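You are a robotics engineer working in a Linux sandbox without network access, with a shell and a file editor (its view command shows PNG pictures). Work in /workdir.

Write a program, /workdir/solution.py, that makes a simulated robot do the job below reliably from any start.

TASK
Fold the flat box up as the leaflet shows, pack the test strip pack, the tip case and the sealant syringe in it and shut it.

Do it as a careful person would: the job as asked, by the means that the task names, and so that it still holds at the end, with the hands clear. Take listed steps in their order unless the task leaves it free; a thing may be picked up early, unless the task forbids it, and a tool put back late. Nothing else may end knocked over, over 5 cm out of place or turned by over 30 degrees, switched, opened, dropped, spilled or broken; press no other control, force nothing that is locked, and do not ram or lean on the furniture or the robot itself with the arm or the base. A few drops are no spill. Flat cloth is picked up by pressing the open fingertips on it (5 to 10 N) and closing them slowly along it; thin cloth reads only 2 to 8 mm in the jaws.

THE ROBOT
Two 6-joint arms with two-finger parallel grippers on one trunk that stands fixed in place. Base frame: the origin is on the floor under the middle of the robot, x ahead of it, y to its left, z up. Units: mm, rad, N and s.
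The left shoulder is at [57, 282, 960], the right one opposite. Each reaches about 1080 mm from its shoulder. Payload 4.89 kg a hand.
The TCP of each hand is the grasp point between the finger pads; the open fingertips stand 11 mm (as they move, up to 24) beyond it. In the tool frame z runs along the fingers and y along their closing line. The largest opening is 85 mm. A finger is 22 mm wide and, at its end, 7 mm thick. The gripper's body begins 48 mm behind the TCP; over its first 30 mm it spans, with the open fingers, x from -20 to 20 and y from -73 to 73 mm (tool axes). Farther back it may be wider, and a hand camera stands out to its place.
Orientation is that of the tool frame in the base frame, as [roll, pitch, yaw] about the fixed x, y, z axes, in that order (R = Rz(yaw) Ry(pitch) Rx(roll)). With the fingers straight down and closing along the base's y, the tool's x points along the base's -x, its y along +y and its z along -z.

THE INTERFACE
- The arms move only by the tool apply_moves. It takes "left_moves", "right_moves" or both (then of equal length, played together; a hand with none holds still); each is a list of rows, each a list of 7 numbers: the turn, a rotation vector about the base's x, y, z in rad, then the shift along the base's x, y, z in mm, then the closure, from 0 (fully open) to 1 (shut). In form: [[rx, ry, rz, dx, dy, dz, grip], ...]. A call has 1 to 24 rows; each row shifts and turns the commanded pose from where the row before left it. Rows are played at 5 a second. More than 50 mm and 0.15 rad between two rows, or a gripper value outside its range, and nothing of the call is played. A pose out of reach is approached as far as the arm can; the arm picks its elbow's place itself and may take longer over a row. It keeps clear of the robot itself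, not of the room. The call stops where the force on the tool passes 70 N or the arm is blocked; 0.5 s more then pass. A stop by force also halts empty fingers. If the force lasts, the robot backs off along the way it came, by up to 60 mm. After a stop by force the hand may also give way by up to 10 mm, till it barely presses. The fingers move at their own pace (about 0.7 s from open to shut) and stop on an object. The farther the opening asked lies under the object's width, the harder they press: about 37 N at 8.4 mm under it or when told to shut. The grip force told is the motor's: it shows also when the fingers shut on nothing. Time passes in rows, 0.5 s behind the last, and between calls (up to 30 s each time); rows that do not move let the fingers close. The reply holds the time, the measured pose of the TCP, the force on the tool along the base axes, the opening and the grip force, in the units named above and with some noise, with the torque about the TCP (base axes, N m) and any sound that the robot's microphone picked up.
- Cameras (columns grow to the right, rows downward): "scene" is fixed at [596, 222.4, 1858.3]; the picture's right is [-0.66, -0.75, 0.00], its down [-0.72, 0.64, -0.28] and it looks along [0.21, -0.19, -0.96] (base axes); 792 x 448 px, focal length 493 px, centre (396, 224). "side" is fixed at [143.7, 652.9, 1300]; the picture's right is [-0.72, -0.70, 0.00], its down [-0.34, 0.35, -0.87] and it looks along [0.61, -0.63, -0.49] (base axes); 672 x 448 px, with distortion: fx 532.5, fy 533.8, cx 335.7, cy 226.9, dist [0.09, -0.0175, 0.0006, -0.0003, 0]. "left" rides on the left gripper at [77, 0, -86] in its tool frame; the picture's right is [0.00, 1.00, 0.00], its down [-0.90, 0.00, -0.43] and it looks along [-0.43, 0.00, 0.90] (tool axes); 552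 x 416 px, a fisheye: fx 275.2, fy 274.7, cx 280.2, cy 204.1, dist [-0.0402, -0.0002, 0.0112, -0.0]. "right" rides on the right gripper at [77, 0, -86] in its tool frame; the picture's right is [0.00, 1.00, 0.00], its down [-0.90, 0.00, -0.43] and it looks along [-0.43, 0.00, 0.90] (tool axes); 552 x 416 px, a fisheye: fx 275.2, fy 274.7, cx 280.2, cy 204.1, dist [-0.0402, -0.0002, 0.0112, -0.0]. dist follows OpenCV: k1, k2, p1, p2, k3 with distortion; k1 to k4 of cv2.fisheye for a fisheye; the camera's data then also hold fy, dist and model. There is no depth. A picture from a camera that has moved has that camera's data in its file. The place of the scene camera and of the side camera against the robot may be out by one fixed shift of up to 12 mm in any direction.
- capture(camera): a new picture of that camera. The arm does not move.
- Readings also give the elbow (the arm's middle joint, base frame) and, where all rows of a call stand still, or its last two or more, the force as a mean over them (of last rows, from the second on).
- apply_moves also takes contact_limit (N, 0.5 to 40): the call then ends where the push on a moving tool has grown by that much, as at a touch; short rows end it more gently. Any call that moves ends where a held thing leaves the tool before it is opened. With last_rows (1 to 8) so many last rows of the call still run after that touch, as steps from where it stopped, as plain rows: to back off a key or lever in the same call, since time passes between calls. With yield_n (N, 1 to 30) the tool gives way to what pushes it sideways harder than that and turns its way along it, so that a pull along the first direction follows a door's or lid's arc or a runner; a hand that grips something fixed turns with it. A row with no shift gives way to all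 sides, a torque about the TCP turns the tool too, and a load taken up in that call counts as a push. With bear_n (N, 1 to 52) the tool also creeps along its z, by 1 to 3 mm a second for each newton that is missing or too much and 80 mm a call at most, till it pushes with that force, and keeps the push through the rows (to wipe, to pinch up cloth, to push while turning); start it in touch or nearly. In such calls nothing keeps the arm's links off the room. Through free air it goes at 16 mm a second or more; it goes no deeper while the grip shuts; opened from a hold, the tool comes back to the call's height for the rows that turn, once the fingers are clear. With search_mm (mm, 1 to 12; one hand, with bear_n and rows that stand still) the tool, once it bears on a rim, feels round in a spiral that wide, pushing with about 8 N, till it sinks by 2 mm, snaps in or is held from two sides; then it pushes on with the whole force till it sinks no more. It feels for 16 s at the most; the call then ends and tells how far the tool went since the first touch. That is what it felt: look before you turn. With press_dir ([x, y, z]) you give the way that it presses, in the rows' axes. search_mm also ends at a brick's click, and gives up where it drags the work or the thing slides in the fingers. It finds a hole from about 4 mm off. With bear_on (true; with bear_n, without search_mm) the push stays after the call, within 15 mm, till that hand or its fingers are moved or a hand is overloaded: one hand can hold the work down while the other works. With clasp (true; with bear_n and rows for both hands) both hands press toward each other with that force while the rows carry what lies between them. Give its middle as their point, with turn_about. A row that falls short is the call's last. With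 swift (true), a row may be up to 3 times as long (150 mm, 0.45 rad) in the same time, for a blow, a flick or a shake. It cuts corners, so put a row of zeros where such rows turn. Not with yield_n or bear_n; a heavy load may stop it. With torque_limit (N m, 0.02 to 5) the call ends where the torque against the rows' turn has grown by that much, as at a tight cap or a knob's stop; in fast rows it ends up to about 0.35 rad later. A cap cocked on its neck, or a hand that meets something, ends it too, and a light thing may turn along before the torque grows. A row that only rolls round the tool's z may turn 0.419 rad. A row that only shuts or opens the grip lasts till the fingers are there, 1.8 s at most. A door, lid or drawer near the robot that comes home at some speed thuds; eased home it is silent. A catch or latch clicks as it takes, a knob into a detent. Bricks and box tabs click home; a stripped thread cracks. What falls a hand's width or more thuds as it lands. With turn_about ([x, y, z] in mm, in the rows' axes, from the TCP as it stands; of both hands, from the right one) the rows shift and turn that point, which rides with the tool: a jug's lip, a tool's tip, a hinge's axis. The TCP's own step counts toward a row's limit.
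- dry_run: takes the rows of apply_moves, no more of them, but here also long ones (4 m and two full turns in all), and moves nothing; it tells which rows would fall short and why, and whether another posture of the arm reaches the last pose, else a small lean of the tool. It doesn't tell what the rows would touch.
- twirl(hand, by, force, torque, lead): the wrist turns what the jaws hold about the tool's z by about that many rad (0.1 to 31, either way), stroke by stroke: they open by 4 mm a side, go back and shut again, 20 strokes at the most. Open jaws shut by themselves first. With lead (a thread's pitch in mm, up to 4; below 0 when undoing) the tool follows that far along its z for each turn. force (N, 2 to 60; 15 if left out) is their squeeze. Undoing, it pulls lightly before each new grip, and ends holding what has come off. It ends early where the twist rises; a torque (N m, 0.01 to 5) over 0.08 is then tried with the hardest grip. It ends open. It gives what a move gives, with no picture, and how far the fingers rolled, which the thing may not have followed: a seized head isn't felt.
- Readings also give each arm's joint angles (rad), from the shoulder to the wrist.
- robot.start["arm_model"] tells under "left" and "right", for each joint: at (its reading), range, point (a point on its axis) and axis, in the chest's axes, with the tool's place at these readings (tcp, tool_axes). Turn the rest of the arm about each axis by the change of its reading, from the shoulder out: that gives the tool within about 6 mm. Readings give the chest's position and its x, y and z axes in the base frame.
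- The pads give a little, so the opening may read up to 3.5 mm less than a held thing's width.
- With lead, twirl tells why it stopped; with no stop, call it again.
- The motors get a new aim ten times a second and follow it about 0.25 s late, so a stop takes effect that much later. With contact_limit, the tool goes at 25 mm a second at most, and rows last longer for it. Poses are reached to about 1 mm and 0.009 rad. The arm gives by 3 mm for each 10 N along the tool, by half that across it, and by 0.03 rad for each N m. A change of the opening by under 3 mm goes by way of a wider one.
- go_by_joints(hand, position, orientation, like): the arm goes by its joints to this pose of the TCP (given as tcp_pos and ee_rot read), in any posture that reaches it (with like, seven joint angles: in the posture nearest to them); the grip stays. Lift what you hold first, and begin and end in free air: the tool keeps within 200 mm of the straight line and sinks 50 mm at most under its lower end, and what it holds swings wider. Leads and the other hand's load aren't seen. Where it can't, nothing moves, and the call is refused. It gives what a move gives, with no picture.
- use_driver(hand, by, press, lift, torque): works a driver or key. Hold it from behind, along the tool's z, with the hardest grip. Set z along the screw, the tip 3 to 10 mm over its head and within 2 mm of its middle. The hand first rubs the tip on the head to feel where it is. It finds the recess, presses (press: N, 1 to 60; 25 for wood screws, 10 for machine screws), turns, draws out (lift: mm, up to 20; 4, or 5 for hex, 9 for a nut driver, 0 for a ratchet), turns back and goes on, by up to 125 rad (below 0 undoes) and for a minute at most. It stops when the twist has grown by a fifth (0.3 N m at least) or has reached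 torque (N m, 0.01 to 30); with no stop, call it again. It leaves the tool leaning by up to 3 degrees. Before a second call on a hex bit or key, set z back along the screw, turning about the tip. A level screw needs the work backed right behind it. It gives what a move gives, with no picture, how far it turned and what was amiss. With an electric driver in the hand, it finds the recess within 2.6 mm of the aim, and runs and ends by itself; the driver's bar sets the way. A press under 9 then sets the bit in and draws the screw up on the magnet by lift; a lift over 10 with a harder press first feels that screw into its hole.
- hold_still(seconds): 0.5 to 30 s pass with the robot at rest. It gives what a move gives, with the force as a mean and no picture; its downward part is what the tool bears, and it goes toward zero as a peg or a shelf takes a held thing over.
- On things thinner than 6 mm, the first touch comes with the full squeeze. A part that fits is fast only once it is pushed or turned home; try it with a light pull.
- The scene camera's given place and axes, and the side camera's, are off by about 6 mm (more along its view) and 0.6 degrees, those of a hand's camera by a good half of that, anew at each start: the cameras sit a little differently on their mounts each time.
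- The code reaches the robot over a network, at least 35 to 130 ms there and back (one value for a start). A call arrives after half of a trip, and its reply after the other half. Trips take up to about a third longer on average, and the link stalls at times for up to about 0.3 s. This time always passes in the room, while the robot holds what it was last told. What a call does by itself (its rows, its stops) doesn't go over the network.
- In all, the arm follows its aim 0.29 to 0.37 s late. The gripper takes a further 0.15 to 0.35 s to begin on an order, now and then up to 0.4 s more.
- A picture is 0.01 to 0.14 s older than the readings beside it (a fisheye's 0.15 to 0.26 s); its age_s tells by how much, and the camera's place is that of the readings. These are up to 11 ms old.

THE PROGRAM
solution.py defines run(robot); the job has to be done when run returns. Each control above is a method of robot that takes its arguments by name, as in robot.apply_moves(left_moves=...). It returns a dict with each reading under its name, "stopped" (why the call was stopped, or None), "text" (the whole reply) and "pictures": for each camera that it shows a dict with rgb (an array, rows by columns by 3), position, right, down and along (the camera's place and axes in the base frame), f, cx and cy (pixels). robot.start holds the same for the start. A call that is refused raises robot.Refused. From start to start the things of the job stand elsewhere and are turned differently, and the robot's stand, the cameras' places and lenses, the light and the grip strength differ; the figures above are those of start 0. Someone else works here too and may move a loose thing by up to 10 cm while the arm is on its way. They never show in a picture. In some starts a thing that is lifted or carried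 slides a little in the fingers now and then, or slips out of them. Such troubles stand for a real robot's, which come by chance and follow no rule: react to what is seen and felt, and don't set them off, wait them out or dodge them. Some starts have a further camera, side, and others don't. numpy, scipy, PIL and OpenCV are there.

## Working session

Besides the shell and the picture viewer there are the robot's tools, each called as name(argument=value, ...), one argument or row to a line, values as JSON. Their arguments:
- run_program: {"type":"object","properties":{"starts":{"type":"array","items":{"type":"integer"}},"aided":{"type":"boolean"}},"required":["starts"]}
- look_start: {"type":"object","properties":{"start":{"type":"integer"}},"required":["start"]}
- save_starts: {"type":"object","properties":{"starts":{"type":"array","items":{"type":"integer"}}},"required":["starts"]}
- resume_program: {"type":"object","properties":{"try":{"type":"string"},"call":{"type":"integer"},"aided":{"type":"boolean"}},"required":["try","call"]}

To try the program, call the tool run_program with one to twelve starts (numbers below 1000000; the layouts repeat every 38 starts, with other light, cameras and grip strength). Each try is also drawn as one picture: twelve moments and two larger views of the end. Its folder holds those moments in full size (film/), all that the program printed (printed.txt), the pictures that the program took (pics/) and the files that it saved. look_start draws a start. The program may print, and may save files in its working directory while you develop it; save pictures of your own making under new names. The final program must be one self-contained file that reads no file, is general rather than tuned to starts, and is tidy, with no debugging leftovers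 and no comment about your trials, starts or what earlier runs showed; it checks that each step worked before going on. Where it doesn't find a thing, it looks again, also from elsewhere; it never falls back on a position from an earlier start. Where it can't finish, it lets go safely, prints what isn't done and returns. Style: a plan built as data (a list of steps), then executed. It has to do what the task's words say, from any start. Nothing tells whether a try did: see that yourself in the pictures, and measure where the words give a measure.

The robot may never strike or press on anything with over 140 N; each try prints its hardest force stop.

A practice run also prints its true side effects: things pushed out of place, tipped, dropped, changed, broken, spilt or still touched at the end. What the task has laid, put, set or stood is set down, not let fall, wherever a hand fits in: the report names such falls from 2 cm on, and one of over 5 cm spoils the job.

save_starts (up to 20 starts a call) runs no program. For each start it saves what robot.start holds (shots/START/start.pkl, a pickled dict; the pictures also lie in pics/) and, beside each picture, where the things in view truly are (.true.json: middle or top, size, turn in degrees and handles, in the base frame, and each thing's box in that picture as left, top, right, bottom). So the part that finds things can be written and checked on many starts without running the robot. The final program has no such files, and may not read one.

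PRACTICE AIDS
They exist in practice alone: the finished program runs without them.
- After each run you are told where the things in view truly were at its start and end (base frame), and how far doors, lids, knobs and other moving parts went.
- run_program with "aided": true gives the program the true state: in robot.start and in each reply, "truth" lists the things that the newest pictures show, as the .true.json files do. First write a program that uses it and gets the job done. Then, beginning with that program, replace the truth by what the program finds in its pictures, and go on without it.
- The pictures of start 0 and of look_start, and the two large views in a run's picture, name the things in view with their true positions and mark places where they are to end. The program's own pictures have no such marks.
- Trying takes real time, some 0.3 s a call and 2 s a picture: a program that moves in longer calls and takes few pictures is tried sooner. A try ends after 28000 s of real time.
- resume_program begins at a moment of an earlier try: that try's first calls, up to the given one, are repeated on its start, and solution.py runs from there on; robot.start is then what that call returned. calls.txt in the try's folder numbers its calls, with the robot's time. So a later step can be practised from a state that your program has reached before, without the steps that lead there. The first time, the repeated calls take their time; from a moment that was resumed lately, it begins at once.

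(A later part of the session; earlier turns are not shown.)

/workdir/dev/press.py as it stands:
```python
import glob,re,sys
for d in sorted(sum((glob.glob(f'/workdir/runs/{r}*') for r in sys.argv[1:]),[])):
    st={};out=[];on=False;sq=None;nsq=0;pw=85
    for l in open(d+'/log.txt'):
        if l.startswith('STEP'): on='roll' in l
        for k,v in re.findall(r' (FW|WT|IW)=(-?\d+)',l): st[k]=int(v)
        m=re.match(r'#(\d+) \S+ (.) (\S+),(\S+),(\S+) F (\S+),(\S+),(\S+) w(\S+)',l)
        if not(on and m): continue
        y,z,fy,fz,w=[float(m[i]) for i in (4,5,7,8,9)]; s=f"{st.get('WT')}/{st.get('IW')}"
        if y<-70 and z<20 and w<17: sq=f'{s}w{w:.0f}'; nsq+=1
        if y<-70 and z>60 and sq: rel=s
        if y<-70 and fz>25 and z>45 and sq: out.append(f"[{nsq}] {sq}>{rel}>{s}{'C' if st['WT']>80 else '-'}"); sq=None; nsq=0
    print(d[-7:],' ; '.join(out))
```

```bash
cd /workdir && cat src/20_vision.py; cat dev/mk; cat dev/br dev/st dev/rg; cat dev/x1.txt; ls dev; ls | head -30
```

```text
CELL = 2.5
CORNER = np.array([330.0, -850.0])
GRID = np.stack(np.mgrid[0:360, 0:660], axis=-1) * CELL + CORNER
OWN_GRIPPER = np.array([(0, 416), (60, 292), (110, 292), (145, 240), (200, 232), (205, 290), (190, 335), (210, 355), (350, 355),
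                        (370, 335), (355, 290), (360, 232), (415, 240), (450, 292), (500, 292), (560, 416)])


def sample(layer, pixels):
    """A picture's values at these (column, row) places; 0 outside it."""
    grid = np.asarray(pixels, np.float32).reshape(len(pixels), -1, 2)
    return cv2.remap(layer, grid, None, cv2.INTER_LINEAR).reshape(np.shape(pixels)[:-1])


def to_cells(points):
    return ((np.asarray(points)[..., :2] - CORNER) / CELL)[..., ::-1]


def paint(size, polygons):
    canvas = np.zeros(size, np.uint8)
    for polygon in polygons:
        cv2.fillPoly(canvas, [np.round(np.clip(polygon, -2000, 2000) * 8).astype(np.int32)], 1, shift=3)
    return canvas.astype(np.float32)


class Camera:
    """What is learnt about a camera: how it sits on its mount (mm, degrees) and how it shows the table's grey."""

    def __init__(self):
        self.mount, self.grey = np.zeros(6), None


class View:
    """A picture, with its colours taken relative to the table's grey."""

    def __init__(self, picture, camera):
        self.picture, self.mount = picture, camera.mount
        self.fisheye = picture.get("model") == "fisheye"
        red, green, blue = np.log(cv2.GaussianBlur(picture["rgb"].astype(np.float32), (0, 0), 0.7) + 4).transpose(2, 0, 1)
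        self.warm, self.green, self.light = red - blue, green - (red + blue) / 2, (red + green + blue) / 3
        self.free = np.ones_like(red)
        if self.fisheye:
            rows, columns = np.indices(red.shape)
            self.free = (1 - paint(red.shape, [OWN_GRIPPER])) * (np.hypot(columns - picture["cx"], rows - picture["cy"]) < 290)
        layers = self.warm, self.green, self.light
        if camera.grey is None:
            pixels = self.from_above(0.0)[110:290:4, 90:570:4]
            plain = (sample(self.free, pixels) > 0.99) & (np.abs(sample(self.warm, pixels)) < 0.3)
            camera.grey = [np.median(sample(layer, pixels)[plain]) if plain.any() else 0.0 for layer in layers]
        for layer, grey in zip(layers, camera.grey):
            layer -= grey

    def place(self):
        axes = np.array([self.picture[key] for key in ("right", "down", "along")], float)
        return self.picture["position"] + self.mount[:3] @ axes, cv2.Rodrigues(np.radians(self.mount[3:]))[0] @ axes

    def project(self, points):
        position, axes = self.place()
        x, y, z = np.moveaxis((points - position) @ axes.T, -1, 0)
        off = np.maximum(np.hypot(x, y), 1e-9)
        radius = np.arctan2(off, z) if self.fisheye else np.minimum(off / np.maximum(z, 1.0), 1.5)
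        terms = list(self.picture.get("dist", ()))[:4 if self.fisheye else 2]
        scale = radius * np.polyval([*reversed(terms), 1.0], radius ** 2) / off
        f, cx, cy = (self.picture[key] for key in ("f", "cx", "cy"))
        return np.stack([x * scale * f + cx, y * scale * self.picture.get("fy", f) + cy], axis=-1)

    def from_above(self, height):
        """For each cell of the plan of the table, where the picture shows it at this height."""
        return self.project(np.dstack([GRID, np.full(GRID.shape[:2], TABLE + height)]))

    def card(self):
        """1 where the picture shows card, -1 where it shows something else and 0 where it does not tell."""
        return np.clip((self.warm - 0.33) / 0.12, -1, 1) * self.free

    def white(self, level):
        return (self.light > level) & (np.abs(self.warm) < 0.3)

    def with_glare(self, colour):
        """The patches of a colour, as they are and together with the glare that adjoins them."""
        labels = cv2.connectedComponents((colour | self.white(0.3)).astype(np.uint8))[1]
        return [colour, np.isin(labels, labels[cv2.erode(colour.astype(np.uint8), None) > 0])]


def find_table_edge(views, box):
    """How far ahead the table begins: where, short of the box, the floor's colour gives way to the table's."""
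    votes = 0.0
    for view in views:
        pixels = view.from_above(0.0)[:max(40, int(to_cells(box.origin)[1]) - 30), 120:540]
        other = np.clip(np.abs(sample(view.warm, pixels)) / 0.2, 0, 1) + np.clip(np.abs(sample(view.light, pixels)), 0, 0.5)
        seen = sample(view.free, pixels) > 0.99
        votes = votes + np.sqrt(np.maximum(((other[:-4] - other[4:]) * (seen[:-4] & seen[4:])).sum(axis=1), 0))
    return CORNER[0] + CELL * (np.argmax(np.convolve(votes, np.ones(3), "same")) + 1.5)


def search_box(views, guess, angles, yaws):
    """The pose, anywhere on the table, at which the box's shadow best covers the card in the views."""
    maps = [sample(view.card(), view.from_above(0.0)[::2, ::2]) for view in views]
    shape, best = folded(angles), (-np.inf, guess)
    for yaw in yaws:
        frame, score = Frame(guess.x, guess.y, yaw, guess.mirror), 0.0
        for view, card in zip(views, maps):
            eye = view.place()[0]
            rays = [frame.world(rim) - eye for rim, _ in shape.values()]
            shadows = [eye + ray * (eye[2] - TABLE) / np.maximum(-ray[:, 2:], 20.0) for ray in rays]
            shadow = paint((181, 181), [(to_cells(part) - to_cells(frame.origin)) / 2 + 90 for part in shadows])
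            score = score + cv2.filter2D(card, -1, shadow, borderType=cv2.BORDER_CONSTANT)
        if score.max() > best[0]:
            best = score.max(), Frame(*GRID[::2, ::2].reshape(-1, 2)[score.argmax()], yaw, guess.mirror)
    return best[1]


def search_angle(views, frame, angles, crease):
    """The angle of one crease at which the box best covers the card in the views."""
    cards = [view.card() for view in views]

    def cover(angle):
        rims = [frame.world(rim) for rim, _ in folded({**angles, crease: angle}).values()]
        covered = sum((card * paint(card.shape, map(view.project, rims))).sum() for view, card in zip(views, cards))
        return covered - 3 * abs(angle - angles[crease])

    return float(max(max(np.arange(3, 121, 8), key=cover) + np.arange(-3, 5), key=cover))


def rim_points(frame, angles):
    """Points all along the panels' rims, and for each the step from the board's middle to its face."""
    shape = folded(angles).values()
    return (frame.world(np.vstack([(rim + np.roll(rim, -1, axis=0)) / 2 for rim, _ in shape])),
            np.vstack([np.tile(1.5 * normal, (len(rim), 1)) for rim, normal in shape]) @ frame.axes.T)


class Outline:
    """The points of the box's rims that border on the background in a view, and the card's edge near each."""

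    def __init__(self, view, frame, angles, reach):
        self.view = view
        rims = [view.project(frame.world(rim)) for rim, _ in folded(angles).values()]
        covered = paint(view.warm.shape, rims)
        along = np.vstack([np.roll(rim, -1, axis=0) - rim for rim in rims])
        pixels = np.vstack(rims) + along / 2
        normals = along[:, ::-1] * [1, -1] / np.maximum(np.linalg.norm(along, axis=1, keepdims=True), 1e-6)
        normals *= np.where(sample(covered, pixels + 2 * normals) > 0.5, -1, 1)[:, None]
        steps = np.arange(-reach - 2, reach + 2.1, 0.5)
        lines = pixels[:, None] + steps[:, None] * normals[:, None]
        outer = sample(covered, lines)[:, (steps >= 1.5) & (steps <= 5)].max(axis=1) < 0.5
        self.expected = outer & (sample(view.free, lines).min(axis=1) > 0.99)
        warm = np.clip(sample(view.warm, lines), 0.0, 0.6)
        drop = np.maximum(warm[:, :-8] - warm[:, 8:], 0) * (warm[:, :-8] > 0.36)
        peak = np.argmax(drop * (1 - 0.4 * np.abs(steps[4:-4]) / reach), axis=1)
        weights = np.maximum(-np.diff(warm), 0) ** 2 * (np.abs(np.arange(len(steps) - 1) - peak[:, None] - 3.5) < 6)
        edge = (weights @ (steps[:-1] + 0.25)) / np.maximum(weights.sum(axis=1), 1e-9)
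        self.found = self.expected & (drop.max(axis=1) > 0.13)
        self.normals, self.edges = normals[self.found], (pixels + edge[:, None] * normals)[self.found]

    def misfit(self, points, to_face):
        """How many pixels each rim point lies outside the edge that was found for it."""
        points, to_face = points[self.found], to_face[self.found]
        return ((self.view.project(np.stack([points + to_face, points - to_face])) - self.edges) * self.normals).sum(axis=2).max(axis=0)


def fit_box(views, frame, angles, creases=(), mounts=(), reaches=(14, 7, 4, 3)):
    """Fit the box's pose, the angles of some creases and some cameras' mounts to the card's edges.

    Returns the pose, the angles and the share of the outline that agrees with the pictures.
    """
    first = np.array([frame.x, frame.y, frame.yaw, *(angles[name] for name in creases), *np.ravel(mounts)])
    usual = np.concatenate([first[:3 + len(creases)], np.zeros(6 * len(mounts))])
    spread = np.array([15, 15, 5] + [10] * len(creases) + [1, 1, 1, 0.1, 0.1, 0.1] * len(mounts))

    def unpack(values):
        for mount, part in zip(mounts, values[3 + len(creases):].reshape(-1, 6)):
            mount[:] = part
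        return Frame(*values[:3], frame.mirror), {**angles, **dict(zip(creases, values[3:]))}

    def misfits(values):
        rims = rim_points(*unpack(values))
        return np.concatenate([outline.misfit(*rims) for outline in outlines])

    values = first
    for reach in reaches:
        outlines = [Outline(view, *unpack(values), reach) for view in views]
        errors = misfits(values)
        slopes = np.array([(misfits(values + nudge) - errors) / 0.01 for nudge in 0.01 * np.eye(len(values))])
        change = np.zeros(len(values))
        for _ in range(6):
            weighted = slopes / (1 + ((errors + change @ slopes) / (reach / 4)) ** 2)
            change = np.linalg.solve(weighted @ slopes.T + np.diag(spread ** -2.0), (usual - values) / spread ** 2 - weighted @ errors)
        values = values + change
    agreeing = (np.abs(misfits(values)) < 2.0).sum()
    return *unpack(values), agreeing / max(30, sum(outline.expected.sum() for outline in outlines))


class Thing:
    """One of the things to pack: its size, and the size of the patch of colour that it is known by."""

    def __init__(self, name, length, width, patch, colours):
        self.name, self.length, self.width, self.patch, self.colours = name, length, width, patch, colours

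    def spot(self, view, edge):
        """(doubt, pose) for the patch in the view that is most like this thing, or None."""
        pixels = view.from_above(11.0)
        usable = (sample(view.free, pixels) > 0.99) & (GRID[..., 0] > edge - 40)
        sightings = []
        for colour in self.colours(view):
            mask = (sample(colour.astype(np.float32), pixels) > 0.5) & usable
            mask = cv2.morphologyEx(mask.astype(np.uint8), cv2.MORPH_CLOSE, np.ones((3, 3), np.uint8))
            for contour in cv2.findContours(mask, cv2.RETR_EXTERNAL, cv2.CHAIN_APPROX_NONE)[0]:
                points = (contour[:, 0, ::-1] * CELL + CORNER).astype(np.float32)
                middle, size, yaw = cv2.minAreaRect(points)
                ratios = (np.sort(size)[::-1] + CELL / 2) / self.patch
                if 0.75 < ratios[0] < 1.6 and 0.4 < ratios[1] < 2.0:
                    pose = self.settle(view, Frame(*middle, yaw + (0 if size[0] > size[1] else 90)))
                    unfilled = 1 - cv2.contourArea(cv2.convexHull(points)) / np.prod(size)
                    away = np.linalg.norm(view.place()[0][:2] - middle) / 1000
                    sightings += [(np.abs(np.log(ratios)).sum() + unfilled + away, pose)] if pose else []
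        return min(sightings, key=lambda sighting: sighting[0], default=None)

    def settle(self, view, patch):
        return patch

    def spine(self, pose):
        return pose.world([(x * (self.length - self.width) / 2, 0, 0) for x in np.linspace(-1, 1, 9)])

    def footprint(self, pose):
        return pose.world([(x * self.length / 2, y * 22.0, 0) for x in np.linspace(-1, 1, 9) for y in (-1, 1)])


class Syringe(Thing):
    def spot(self, view, edge):
        return super().spot(view, edge) or self.spot_by_cap(view, edge)

    def spot_by_cap(self, view, edge):
        """With its label turned down, the syringe shows as a dark bar that ends in an orange cap."""
        def darkness(pose):
            points = [[(x, y, 11) for y in (-17, -7, -4, 4, 7, 17)] for x in range(-45, 36, 5)]
            light = sample(view.light, view.project(pose.world(points)))
            return np.percentile(light[:, (0, -1)].min(axis=1) - light[:, 1:-1].mean(axis=1), 20)

        pixels = view.from_above(11.0)
        orange = (sample(view.warm, pixels) > 0.85) & (sample(view.light, pixels) > -0.3) & (GRID[..., 0] > edge - 40)
        _, _, stats, middles = cv2.connectedComponentsWithStats(orange.astype(np.uint8))
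        caps = middles[(stats[:, 4] > 4) & (stats[:, 4] < 70), ::-1] * CELL + CORNER
        poses = [Frame(x - 51 * cos(yaw), y - 51 * sin(yaw), yaw) for x, y in caps for yaw in range(0, 360, 2)]
        best = max(poses, key=darkness, default=None)
        return (3.0 - darkness(best), best) if best and darkness(best) > 0.15 else None

    def settle(self, view, patch):
        """A label is the syringe's if the barrel is dark at both its ends and the orange cap lies beyond one."""
        def level(layer, first, last, share):
            points = [(x, y, 11) for x in np.linspace(first, last, 7) for y in (-6, -3, 0, 3, 6)]
            return np.percentile(sample(layer, view.project(patch.world(points))), share)

        contrast = level(view.light, -25, 25, 80) - max(level(view.light, s * 36, s * 44, 30) for s in (-1, 1))
        orange, end = max((level(view.warm, s * 52, s * 62, 85), s) for s in (-1, 1))
        if contrast > 0.6 and orange > 0.75:
            return Frame(*patch.world((end * 4, 0, 0))[:2], patch.yaw)
        return None


STRIPS = Thing("test strip pack", 110, 45, (110, 45), lambda view: [view.warm < -0.35, *view.with_glare(view.warm < -0.2)])
CASE = Thing("tip case", 70, 44, (70, 44), lambda view: [view.green > 0.27, *view.with_glare(view.green > 0.14)])
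SYRINGE = Syringe("sealant syringe", 112, 20, (62, 20), lambda view: [view.white(level) for level in (0.1, 0.3, 0.5)])
THINGS = (STRIPS, CASE, SYRINGE)


#!/bin/bash
# mk [RUN STEP] [LAST] : debug build; with RUN STEP resumes with that run's saved state
cd /workdir; cat src/*.py dev/debug.py > solution.py
if [ -n "$2" ]; then python3 - $1 $2 >> solution.py <<'P'
import sys,glob
d=glob.glob(f'/workdir/runs/{sys.argv[1]}*')[0]; s=dict(eval(l) for l in open(d+'/states.txt'))[int(sys.argv[2])]
print(f'FIRST,STATE={sys.argv[2]},{s!r}'); print(d,'call',s['n'],file=sys.stderr)
P
shift; shift; fi
[ -n "$1" ] && echo "LAST=$1" >> solution.py
[ -n "$X" ] && echo "$X" >> solution.py
python3 -m py_compile solution.py
#!/bin/bash
# br RUN: brief report of each try of a batch (step@call, measured angles, troubles)
for d in /workdir/runs/$1*; do echo "== $(basename $d) $(date +%H:%M)"; grep -E '^STEP|^FIT.*\{' $d/log.txt | sed -E 's/^FIT#[0-9]+ [-0-9. ]+q[0-9.]+//; s/true.*//; s/^STEP ([0-9]+).*call ([0-9]+).*/|S\1@\2/; s/[a-z:{'"'"']//g; s/\}/;/; s/ +//g' | tr -s ' \n' ' '; echo; grep -E '^PRINT [^N]|CRASH|q0\.[0-6]' $d/log.txt | cut -c1-200; done
#!/bin/bash
# st RUN STEP [pattern]: log lines of one step
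for d in /workdir/runs/$1*; do echo "== $(basename $d)"; awk -v s=$2 '/^STEP/{n=$2} n==s' $d/log.txt | grep -E "${3:-=|FIT|!!|PRINT}" | cut -c1-${W:-120}; done
#!/bin/bash
# rg RUN FROM TO : log lines of these calls
for d in /workdir/runs/$1*; do awk -v a=$2 -v b=$3 '/^#/{n=substr($1,2)+0} n>=a && n<=b' $d/log.txt | cut -c1-${W:-140}; done
FIRST=15
_sd=set_down; _drops=[]
def set_down(hand,place,floor,height,via=()):
    d=_drops.pop(0) if _drops else None
    if not d: return _sd(hand,place,floor,height,via)
    b=_job[0].box
    hand.hop(b,d[0],tool(d[1]),via=[b.local(p) for p in via[:1]],height=height); hand.grip(85); hand.grip(0)
    raise Trouble('TEST drop')
_mv=Hand.move; _skip=[1]
def move(self,frame,points,*a,**k):
    b=_job[0]; p=np.reshape(points,(-1,3))
    if _skip and self is b.front and b.is_packed(SYRINGE) and self.width==0 and k.get('step')==4 and p[-1][1]<-80:
        if p[-1][2]<62: _skip.pop()
        return False
    return _mv(self,frame,points,*a,**k)
Hand.move=move
base.py
br
cam.py
debug.py
ed.py
exp.py
fit
jumps.py
last.py
layouts.pkl
layouts.py
lg
lib.py
mk
mock.py
old_fold.txt
press.py
replay.py
rg
sm
solution065.py
src044
src048
src054
src057
src063
src065
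st
stats.py
t_close.txt
t_raise.txt
x.py
x1.txt
x2.txt
__pycache__
dev
pics
runs
shots
solution.py
src
start0
view
```

```bash
cd /workdir && cat dev/debug.py; ls runs | tail -15; ls runs/065_start107 runs/065_start107/film; cat runs/065_start107/printed.txt; sed -n 320,400p runs/065_start107/calls.txt | cut -c1-150
```

```text
import pickle,base64,traceback
np.set_printoptions(precision=1,suppress=True,linewidth=200)
_log=open('log.txt','w')
def log(*a):
    _log.write(' '.join(map(str,a))+'\n'); _log.flush()
SH={'left front ear':'LFE','right front ear':'RFE','left back ear':'LBE','right back ear':'RBE','left side':'LS','right side':'RS','front wall':'FW','wall top':'WT','inner wall':'IW','back wall':'BW','lid':'LID','left lid wing':'LW','right lid wing':'RW','lid flap':'FL'}
_st={}; _job=[None]; _n=[0]
def _truth(r):
    o=''
    for t in r.get('truth',[]):
        n=t['name'][9:]
        if n in SH: k,v=SH[n],round(t['now'])
        elif 'tilt' in t: k,v=t['name'].split()[-1],tuple(int(x) for x in (*t['centre'],t['yaw'],t['tilt']))
        else: continue
        if np.abs(np.subtract(_st.get(k,0),v)).max()>(1 if n in SH else 0): o+=f' {k}={v}'.replace(', ',','); _st[k]=v
    return o
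class Spy:
    def __init__(s,r): s.r=r; s.start=r.start; s.Refused=r.Refused; log('start',_truth(r.start))
    def __getattr__(s,k): return getattr(s.r,k)
    def capture(s,**k):
        r=s.r.capture(**k); _n[0]+=1
        log(f'#{_n[0]} cap',k['camera'],_truth(r))
        return r
    def apply_moves(s,**k):
        r=s.r.apply_moves(**k); _n[0]+=1; j=_job[0]
        j.rig.reply=r; fr=j.box or ROOM
        for h in j.rig.hands:
            if h.name+'_moves' in k:
                ex=[l for l in r['text'].split('\n') if 'out of reach' in l or not l.startswith(('left_','right_','left joints','right joints','chest','clock','stops so far'))]
                f=lambda v:','.join(f'{x:.0f}' for x in v)
                log(f"#{_n[0]} {r['clock']:.0f}s",h.name[0],f(fr.local(h.measured_tip())),'F',f(h.force(fr)),f"w{float(h.read('grip_width')):.0f}"+_truth(r),('!! '+' '.join(ex)[:150]) if ex else '')
        return r
_fit=fit_box
def fit_box(views,frame,angles,creases=(),mounts=(),**k):
    pickle.dump(([(v.picture,v.mount.copy(),[c.grey for c in _job[0].cameras.values() if c.mount is v.mount][0]) for v in views],(frame.x,frame.y,frame.yaw,frame.mirror),angles,creases),open(f'fit{_n[0]}.pkl','wb')) if SAVE else 0
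    b,a,s=_fit(views,frame,angles,creases,mounts,**k)
    log(f'FIT#{_n[0]} {b.x:.1f} {b.y:.1f} {b.yaw:.1f} q{s:.2f}',{c:round(a[c]) for c in creases} or '',*mounts,'true',_st.get('box'))
    return b,a,s
def state(b):
    f=lambda p:p and (float(p.x),float(p.y),float(p.yaw),p.mirror)
    return dict(edge=b.edge and float(b.edge),box=f(b.box),site=f(b.site),angles={k:float(v) for k,v in b.angles.items()},places={t.name:f(p) for t,p in b.places.items()},
      cams={n:(c.mount.tolist(),c.grey and [float(g) for g in c.grey]) for n,c in b.cameras.items()},n=_n[0],w=[h.width for h in b.rig.hands])
def restore(b,s):
    f=lambda p:p and Frame(*p)
    b.edge,b.box,b.site,b.angles=s['edge'],f(s['box']),f(s['site']),s['angles']; _n[0]=s['n']
    b.places={t:f(s['places'][t.name]) for t in THINGS if t.name in s['places']}
    for n,(m,g) in s['cams'].items(): b.cameras[n].mount[:]=m; b.cameras[n].grey=g
    for h,w in zip(b.rig.hands,s['w']): h.width=w; h.resync()
    if b.box: b.front,b.rear=(b.rig.right,b.rig.left)[::b.box.mirror]
_print=print
def print(*a): log('PRINT',*a); _print(*a)
_attempt=attempt
def attempt(bench,step):
    title=step.title
    i=[p[0] for p in PLAN].index(title); _job[0]=bench
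    if i<FIRST or i>LAST: return True
    if i==FIRST and STATE: restore(bench,STATE)
    log('STEP',i,title,'call',_n[0],'edge',bench.edge); open('states.txt','a').write(repr((i,state(bench)))+'\n')
    return _attempt(bench,step)
_run=run
def run(robot):
    try: _run(Spy(robot))
    except Exception: log('CRASH = '+' | '.join(traceback.format_exc().split('\n')[-8:])); print('CRASH')
FIRST,LAST,STATE,SAVE=0,99,None,True
_sa=search_angle
def search_angle(views,frame,angles,crease):
    r=_sa(views,frame,angles,crease); log('ANG',crease,r); return r
063_start106
063_start78
063_start94
064_start105
065_start107
065_start108
065_start109
065_start110
065_start112
065_start2031
065_start310999
065_start40213
065_start5417
065_start77780
066_start107
runs/065_start107:
calls.txt
film
film.png
log.txt
pics
printed.txt
solution.py
states.txt

runs/065_start107/film:
00_0s.png
01_46s.png
02_86s.png
03_131s.png
04_189s.png
05_263s.png
06_338s.png
07_467s.png
08_640s.png
09_792s.png
10_926s.png
11_1064s.png
roll the front wall over into its slots: something is in the way of the right hand
roll the front wall over into its slots: the box does not look as it should
roll the front wall over into its slots: the box does not look as it should
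roll the front wall over into its slots: the box does not look as it should
roll the front wall over into its slots: the box does not look as it should
Not done: roll the front wall over into its slots; fold up the lid's wings and flap; fold up the back wall; pack the test strip pack; pack the tip case; pack the sealant syringe; shut the lid
320 745.1 s apply_moves
321 747.4 s apply_moves
322 751.3 s apply_moves
323 751.4 s capture
324 755.3 s apply_moves
325 755.4 s capture
326 756.7 s apply_moves
327 759.8 s apply_moves
328 763.1 s apply_moves
329 767.8 s apply_moves
330 769.1 s apply_moves
331 770.4 s apply_moves
332 772.1 s apply_moves
333 774.0 s apply_moves
334 775.7 s apply_moves
335 778.2 s apply_moves
336 778.3 s capture
337 782.2 s apply_moves
338 786.4 s apply_moves
339 787.7 s apply_moves
340 789.5 s apply_moves
341 792.0 s apply_moves
342 794.1 s apply_moves
343 796.6 s apply_moves
344 797.9 s apply_moves
345 802.8 s apply_moves
346 804.8 s apply_moves
347 806.1 s apply_moves
348 808.0 s apply_moves
349 809.9 s apply_moves
350 811.8 s apply_moves
351 813.6 s apply_moves
352 815.5 s apply_moves
353 817.4 s apply_moves
354 819.5 s apply_moves
355 820.8 s apply_moves
356 823.3 s apply_moves
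357 824.8 s apply_moves
358 827.2 s apply_moves
359 827.3 s capture
360 829.3 s apply_moves
361 833.1 s apply_moves
362 834.4 s apply_moves
363 839.7 s apply_moves
364 845.2 s apply_moves
365 849.5 s apply_moves
366 851.0 s apply_moves
367 852.2 s apply_moves
368 853.7 s apply_moves
369 855.2 s apply_moves
370 858.1 s apply_moves
371 861.0 s apply_moves
372 862.7 s apply_moves
373 864.8 s apply_moves
374 866.6 s apply_moves
375 868.7 s apply_moves
376 871.5 s apply_moves
377 873.4 s apply_moves
378 875.3 s apply_moves
379 879.0 s apply_moves
380 881.5 s apply_moves
381 882.6 s apply_moves
382 886.5 s apply_moves
383 888.0 s apply_moves
384 889.3 s apply_moves
385 891.4 s apply_moves
386 896.5 s apply_moves
387 898.2 s apply_moves
388 899.9 s apply_moves
389 902.3 s apply_moves
390 903.2 s apply_moves
391 907.1 s apply_moves
392 909.4 s apply_moves
393 910.7 s apply_moves
394 912.0 s apply_moves
395 914.5 s apply_moves
396 916.0 s apply_moves
397 918.5 s apply_moves
398 920.4 s apply_moves
399 924.3 s apply_moves
400 926.2 s apply_moves
```

```bash
cd /workdir && dev/st 066 9 '.' | cut -c1-140; python3 dev/press.py 063 057 2>&1 | tail -30
```

```text
== 066_start107
STEP 9 roll the front wall over into its slots call 325 edge 501.25
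#326 756s r 40,-21,240 F 1,-1,-0 w85 
#327 760s r 38,-412,237 F -0,-0,-1 w85 
#328 763s l -2,71,101 F -0,-0,-1 w85 
#329 768s l -2,72,8 F 1,-0,0 w85 
#330 769s l -0,69,8 F -0,-0,0 w85 
#331 771s l -0,69,3 F -1,1,3 w85 box=(613,-20,741,0,0) 
#332 772s l -0,69,2 F -9,4,36 w86 
#333 774s l -0,69,2 F 0,2,36 w86 
#334 777s r 38,-162,201 F -0,0,1 w85 
#335 cap right 
FIT#335 616.0 -21.0 -0.5 q0.88  true (613, -20, 741, 0, 0)
#336 781s r -117,-50,99 F 1,-1,0 w57 
#337 785s r -118,-49,24 F 0,-1,0 w57 
#338 786s r -116,-50,25 F -1,0,0 w57 
#339 788s r -83,-50,25 F -2,-0,1 w57 LS=74 
#340 790s r -97,-51,24 F -3,0,-1 w10 LS=85 
#341 792s r -96,-51,24 F -3,-2,1 w3 LS=90 
#342 795s l -4,70,15 F 0,-0,0 w85 box=(614,-20,741,0,0) 
#343 796s l -5,69,100 F 0,-0,0 w85 
#344 801s l 35,88,101 F -0,-0,0 w85 
#345 803s l 36,89,79 F -1,0,-0 w85 box=(614,-20,742,0,0) 
#346 804s l 35,88,76 F 0,0,0 w85 
#347 806s l 34,89,77 F 0,0,0 w85 
#348 808s l 34,88,66 F -0,-1,2 w85 box=(614,-20,741,0,0) 
#349 810s l 24,88,62 F -0,-1,2 w85 RS=62 
#350 811s l 15,89,58 F -0,-1,3 w85 RS=71 
#351 813s l 6,88,52 F -1,-0,4 w85 RS=79 
#352 815s l -1,88,46 F 1,1,4 w85 RS=87 
#353 817s l -1,88,44 F -1,1,8 w86 
#354 819s r -96,-51,24 F 0,0,1 w30 box=(614,-21,741,0,0) LS=92 RBE=92 RS=90 
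#355 820s r -96,-51,107 F 0,1,-0 w30 
#356 823s r -99,-151,108 F -0,-0,-1 w30 RS=92 
#357 824s r -100,-150,199 F 1,0,-0 w30 
#358 827s r 40,-131,200 F 1,-0,-0 w85 
#359 cap right 
ANG near side 93.0
ANG far side 91.0
#360 829s r 0,-206,108 F 1,-0,-2 w0 
#361 833s r 1,-207,41 F -0,1,0 w0 box=(614,-20,741,0,0) 
#362 834s r -0,-207,40 F 0,-1,-1 w0 
#363 835s r 1,-204,41 F -1,1,0 w0 
#364 841s r -1,-97,91 F -0,-2,0 w0 box=(614,-20,742,0,0) IW=3 WT=14 FW=87 
#365 846s r -0,-68,84 F -0,-5,1 w0 box=(614,-20,744,0,1) IW=12 WT=35 FW=91 
#366 850s r -0,-55,68 F -1,-1,2 w0 box=(614,-17,741,0,0) WT=60 LBE=94 RBE=95 
#367 852s r -1,-61,68 F -0,-2,2 w12 IW=10 
#368 853s r -0,-67,67 F 0,-2,2 w24 WT=63 
#369 855s r -0,-72,67 F -1,-1,2 w36 
#370 856s r -1,-78,67 F -0,1,2 w48 IW=8 
#371 859s r -0,-78,41 F 0,-0,5 w49 WT=72 IW=43 
#372 862s r -1,-81,16 F -1,1,4 w49 IW=46 WT=98 
#373 864s r -0,-76,14 F -0,1,3 w37 IW=48 
#374 866s r 0,-78,14 F -0,-4,3 w31 box=(614,-15,742,0,1) IW=59 LBE=96 RBE=97 
#375 868s r -0,-78,15 F 1,5,3 w30 box=(614,-16,743,0,1) IW=63 WT=95 
#376 870s r -1,-82,15 F 0,-2,4 w22 box=(613,-17,742,0,0) IW=86 WT=79 LBE=94 RBE=94 
#377 872s r -0,-85,15 F -1,-4,7 w13 box=(614,-17,741,0,0) IW=105 WT=70 
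#378 874s r -0,-84,14 F 1,2,3 w11 box=(613,-16,741,0,0) IW=109 
#379 876s r -0,-84,14 F -1,-3,2 w9 box=(613,-15,741,0,0) LBE=96 RBE=96 
#380 879s r -0,-84,14 F -0,-3,1 w9 
#381 881s r 0,-81,15 F -1,-1,-0 w30 box=(613,-14,741,0,0) 
#382 882s r -1,-82,74 F 0,0,0 w30 
#383 886s r -1,-82,74 F 1,-0,0 w0 
#384 888s r -1,-82,63 F -1,-1,1 w0 
#385 889s r -0,-84,64 F -0,0,0 w0 
#386 891s r 1,-84,57 F -1,1,-0 w0 
#387 896s r 1,-84,55 F -9,-4,36 w0 IW=107 
#388 898s r 1,-84,55 F 0,1,35 w0 
#389 900s r -3,-86,68 F 0,1,1 w0 
#390 901s r -3,-85,80 F -0,-0,0 w0 
#391 905s r 1,-82,80 F 0,0,1 w36 
#392 909s r 0,-83,15 F 0,0,0 w36 
#393 910s r 1,-79,14 F 1,0,0 w36 
#394 912s r 1,-80,14 F 0,-4,-2 w29 box=(614,-14,742,0,0) 
#395 914s r 1,-81,15 F -1,4,3 w15 box=(614,-10,742,0,0) IW=111 LBE=101 RBE=101 
#396 916s r 1,-82,15 F 0,5,1 w11 box=(613,-12,742,0,1) LBE=99 RBE=98 
#397 918s r 1,-85,14 F -2,3,-1 w9 box=(613,-15,742,0,0) LBE=95 RBE=95 
#398 921s r 0,-88,13 F -2,1,-0 w10 box=(613,-19,741,0,0) WT=68 LBE=92 RBE=92 
#399 923s r 1,-87,15 F 0,-3,0 w9 box=(613,-18,742,0,1) IW=109 WT=71 
#400 927s r 0,-86,15 F -1,-2,-0 w9 box=(613,-17,742,0,1) LBE=94 
#401 930s r 0,-86,15 F 1,-0,-0 w30 box=(613,-17,741,0,0) 
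#402 931s r -1,-86,76 F -0,0,-0 w30 
#403 935s r 0,-86,75 F -0,-0,0 w0 IW=107 
#404 936s r -0,-86,64 F -0,-0,-1 w0 
#405 938s r 0,-87,56 F 0,-0,-0 w0 
#406 943s r 0,-85,53 F -7,-1,32 w0 WT=91 IW=88 !! heard: click, click
#407 945s r 0,-85,53 F -3,1,36 w0 
#408 947s r 0,-85,53 F -1,-2,33 w0 
#409 949s r -3,-86,67 F 0,1,0 w0 
#410 952s l -2,88,61 F 0,0,0 w85 FW=89 LBE=90 RBE=90 LS=89 RS=89 
#411 954s l -2,87,243 F 0,-0,0 w85 
#412 957s l 38,449,241 F 1,-0,0 w85 
#413 959s r -2,-85,201 F 0,1,0 w0 
#414 961s r -1,46,201 F 0,0,0 w85 
#415 cap right 
#416 965s r 39,1,200 F 1,0,0 w85 
#417 cap right 
FIT#417 613.5 -14.8 -0.3 q0.95 {'near side': 91, 'far side': 91, 'front wall': 87} true (613, -17, 741, 0, 0)
ANG near side 89.0
ANG far side 90.0
ANG front wall 88.0
FIT#417 613.5 -14.8 -0.3 q0.95 {'near side': 91, 'far side': 91, 'front wall': 87} true (613, -17, 741, 0, 0)
PRINT The box is folded, packed and shut.
tart100 [6] 73/107w10>75/104>92/88C
start92 [6] 71/109w9>76/103>92/87C
start93 [4] 70/110w9>70/108>70/108- ; [6] 73/107w9>75/103>92/88C
start94 [5] 73/107w9>75/103>92/88C
start95 [7] 74/106w9>76/102>91/88C
start97 [6] 71/109w9>71/107>92/87C
start98 [4] 69/110w9>69/108>71/108- ; [6] 72/108w9>74/104>92/88C
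start99 [6] 73/107w9>75/104>92/87C
tart101 [9] 74/107w9>76/104>91/88C
tart102 [9] 71/109w9>71/107>91/88C
tart103 [4] 71/109w9>71/109>73/105- ; [6] 75/105w9>75/103>91/88C
tart104 [5] 73/108w9>75/104>91/88C
tart105 [5] 71/109w9>71/107>92/88C
tart106 [6] 74/106w9>76/103>92/87C
start78 [5] 73/107w9>75/104>91/88C
start94 [6] 77/104w10>79/100>92/87C
```

View /workdir/runs/065_start107/film/10_926s.png

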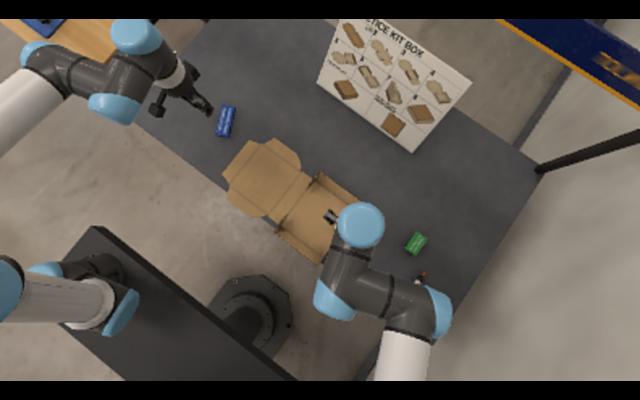

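```bash
cd /workdir && cat dev/press.py; cat dev/ed.py; python3 dev/press.py 048 044 2>&1 | tail -30; for r in 057_start93 057_start98 063_start103 063_start105; do dev/st $r 9 '.' | awk '/w48/{p=1} p' | head -24 | cut -c1-120; echo; done
```

```text
import glob,re,sys
for d in sorted(sum((glob.glob(f'/workdir/runs/{r}*') for r in sys.argv[1:]),[])):
    st={};out=[];on=False;sq=None;nsq=0;pw=85
    for l in open(d+'/log.txt'):
        if l.startswith('STEP'): on='roll' in l
        for k,v in re.findall(r' (FW|WT|IW)=(-?\d+)',l): st[k]=int(v)
        m=re.match(r'#(\d+) \S+ (.) (\S+),(\S+),(\S+) F (\S+),(\S+),(\S+) w(\S+)',l)
        if not(on and m): continue
        y,z,fy,fz,w=[float(m[i]) for i in (4,5,7,8,9)]; s=f"{st.get('WT')}/{st.get('IW')}"
        if y<-70 and z<20 and w<17: sq=f'{s}w{w:.0f}'; nsq+=1
        if y<-70 and z>60 and sq: rel=s
        if y<-70 and fz>25 and z>45 and sq: out.append(f"[{nsq}] {sq}>{rel}>{s}{'C' if st['WT']>80 else '-'}"); sq=None; nsq=0
    print(d[-7:],' ; '.join(out))
import glob
def rep(a,b,n=1):
    fs=[f for f in sorted(glob.glob('/workdir/src/*.py')) if a in open(f).read()]
    assert fs,('missing',a[:70])
    assert n==0 or sum(open(f).read().count(a) for f in fs)==n,('count',a[:70])
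    for f in fs:
        s=open(f).read(); open(f,'w').write(s.replace(a,b))
def cut(a,z,b):
    "replace from a up to (not including) z"
    fs=[f for f in sorted(glob.glob('/workdir/src/*.py')) if a in open(f).read()]
    assert len(fs)==1,(fs,a)
    s=open(fs[0]).read(); assert s.count(a)==1,a; i=s.index(a); j=s.index(z,i) if z else len(s)
    open(fs[0],'w').write(s[:i]+b+s[j:])
start42 [6] 75/106w9>75/103>93/86C
start46 [5] 74/107w9>76/104>88/91C
start49 [6] 73/107w10>75/103>93/86C ; [6] 89/92w10>89/90>89/90C ; [6] 87/94w10>87/92>92/88C ; [6] 90/90w10>90/90>90/90C ; [6] 88/94w10>86/94>89/90C ; [6] 89/92w10>89/92>89/90C ; [6] 87/92w10>87/92>93/86C ; [6] 91/90w10>91/90>91/87C ; [6] 89/92w9>87/92>87/92C
start51 [5] 74/106w10>76/104>90/89C
start73 [5] 71/109w9>71/107>71/107- ; [6] 74/107w9>76/104>94/86C
start75 [5] 76/105w10>76/103>90/89C
start77 [5] 73/107w9>75/104>86/93C
start79 [5] 73/107w9>75/104>89/91C
start82 [6] 72/108w9>74/105>89/90C
start83 [6] 71/109w9>71/107>91/88C
start85 [5] 74/106w9>76/104>90/90C
start86 [6] 72/108w9>74/105>83/96C
start88 [6] 70/110w9>70/108>73/106- ; [6] 71/109w10>73/106>94/85C
start91 [6] 74/106w9>76/104>91/88C
#287 675s r -1,-79,66 F -1,0,4 w48 
#288 678s r -1,-80,38 F -0,0,4 w48 WT=87 IW=30 
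#289 681s r -0,-83,15 F -0,1,5 w49 IW=47 WT=98 
#290 683s r -1,-77,13 F 0,1,2 w37 IW=49 
#291 685s r -1,-80,13 F 0,-5,4 w32 box=(566,-138,742,-1,1) IW=59 LBE=93 RBE=95 
#292 687s r -1,-80,13 F -0,3,3 w31 box=(566,-138,743,-1,1) IW=64 WT=94 
#293 689s r -1,-84,14 F 0,-1,4 w22 box=(566,-140,742,-1,0) IW=86 WT=79 LBE=91 RBE=92 
#294 691s r -1,-86,13 F 1,-1,1 w14 box=(566,-140,741,-1,0) IW=101 WT=72 RS=92 
#295 693s r -1,-87,13 F -1,-3,2 w11 box=(566,-139,741,-1,0) IW=108 WT=70 
#296 695s r -1,-86,13 F 1,-4,2 w11 box=(566,-138,741,-1,0) LBE=93 RBE=94 
#297 699s r -1,-86,13 F -0,-4,4 w9 box=(566,-137,741,-1,0) IW=110 
#298 702s r -0,-85,13 F 1,0,-0 w30 
#299 703s r -0,-84,74 F 0,-0,0 w30 
#300 707s r -1,-85,74 F 0,-0,-1 w0 IW=108 RBE=96 
#301 708s r 0,-85,63 F 0,1,0 w0 
#302 710s r 0,-85,64 F -0,-0,0 w0 
#303 711s r -1,-87,65 F 0,0,1 w0 
#304 713s r -1,-86,56 F -1,1,2 w0 
#305 718s r -1,-86,55 F -8,-2,36 w0 
#306 720s r -1,-86,55 F -0,-0,36 w0 
#307 723s r -3,-86,70 F 0,-1,-1 w0 
#308 724s r -3,-86,80 F -0,1,1 w0 
#309 728s r -0,-84,81 F 0,0,0 w36 
#310 731s r 1,-85,15 F 0,0,-0 w36 IW=106 


#273 652s r 0,-79,68 F 0,0,4 w48 
#274 655s r 0,-79,41 F -2,-0,6 w49 box=(615,-111,741,0,0) WT=73 IW=42 
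#275 658s r -0,-82,16 F -1,1,3 w49 IW=44 WT=98 
#276 660s r -1,-77,14 F 1,3,2 w36 IW=47 
#277 662s r -1,-79,14 F -0,-3,3 w32 box=(615,-108,742,0,1) IW=58 LBE=94 RBE=93 
#278 664s r -0,-79,15 F -1,5,4 w31 box=(616,-108,743,0,1) IW=62 WT=96 
#279 666s r -1,-83,15 F 0,-2,5 w21 box=(615,-110,742,0,1) IW=86 WT=79 LBE=92 RFE=93 RBE=90 
#280 669s r -0,-86,14 F -1,-5,4 w10 box=(615,-109,741,0,0) IW=109 WT=69 LFE=90 RFE=90 RBE=93 
#281 671s r -0,-85,14 F 0,3,1 w11 box=(615,-107,741,0,0) LBE=94 
#282 673s r -1,-85,13 F 1,-3,4 w9 WT=71 
#283 677s r -1,-85,13 F 0,-4,3 w9 
#284 678s r -1,-82,13 F 0,1,-0 w30 
#285 680s r -0,-83,74 F -0,-1,0 w30 
#286 684s r 0,-84,74 F 0,0,-1 w0 
#287 685s r 0,-83,64 F 1,1,1 w0 
#288 687s r 1,-84,64 F 0,-0,0 w0 
#289 689s r -1,-84,56 F -2,-0,4 w0 
#290 694s r -1,-85,55 F -8,-2,34 w0 WT=73 IW=105 
#291 696s r -1,-85,55 F -2,-1,35 w0 
#292 698s r -4,-85,69 F -0,0,-0 w0 
#293 699s r -4,-85,81 F 0,-1,-0 w0 
#294 703s r 0,-83,80 F 0,-1,0 w36 
#295 707s r -0,-85,16 F -0,0,-1 w36 
#296 708s r 0,-83,15 F 1,0,-1 w36 
```

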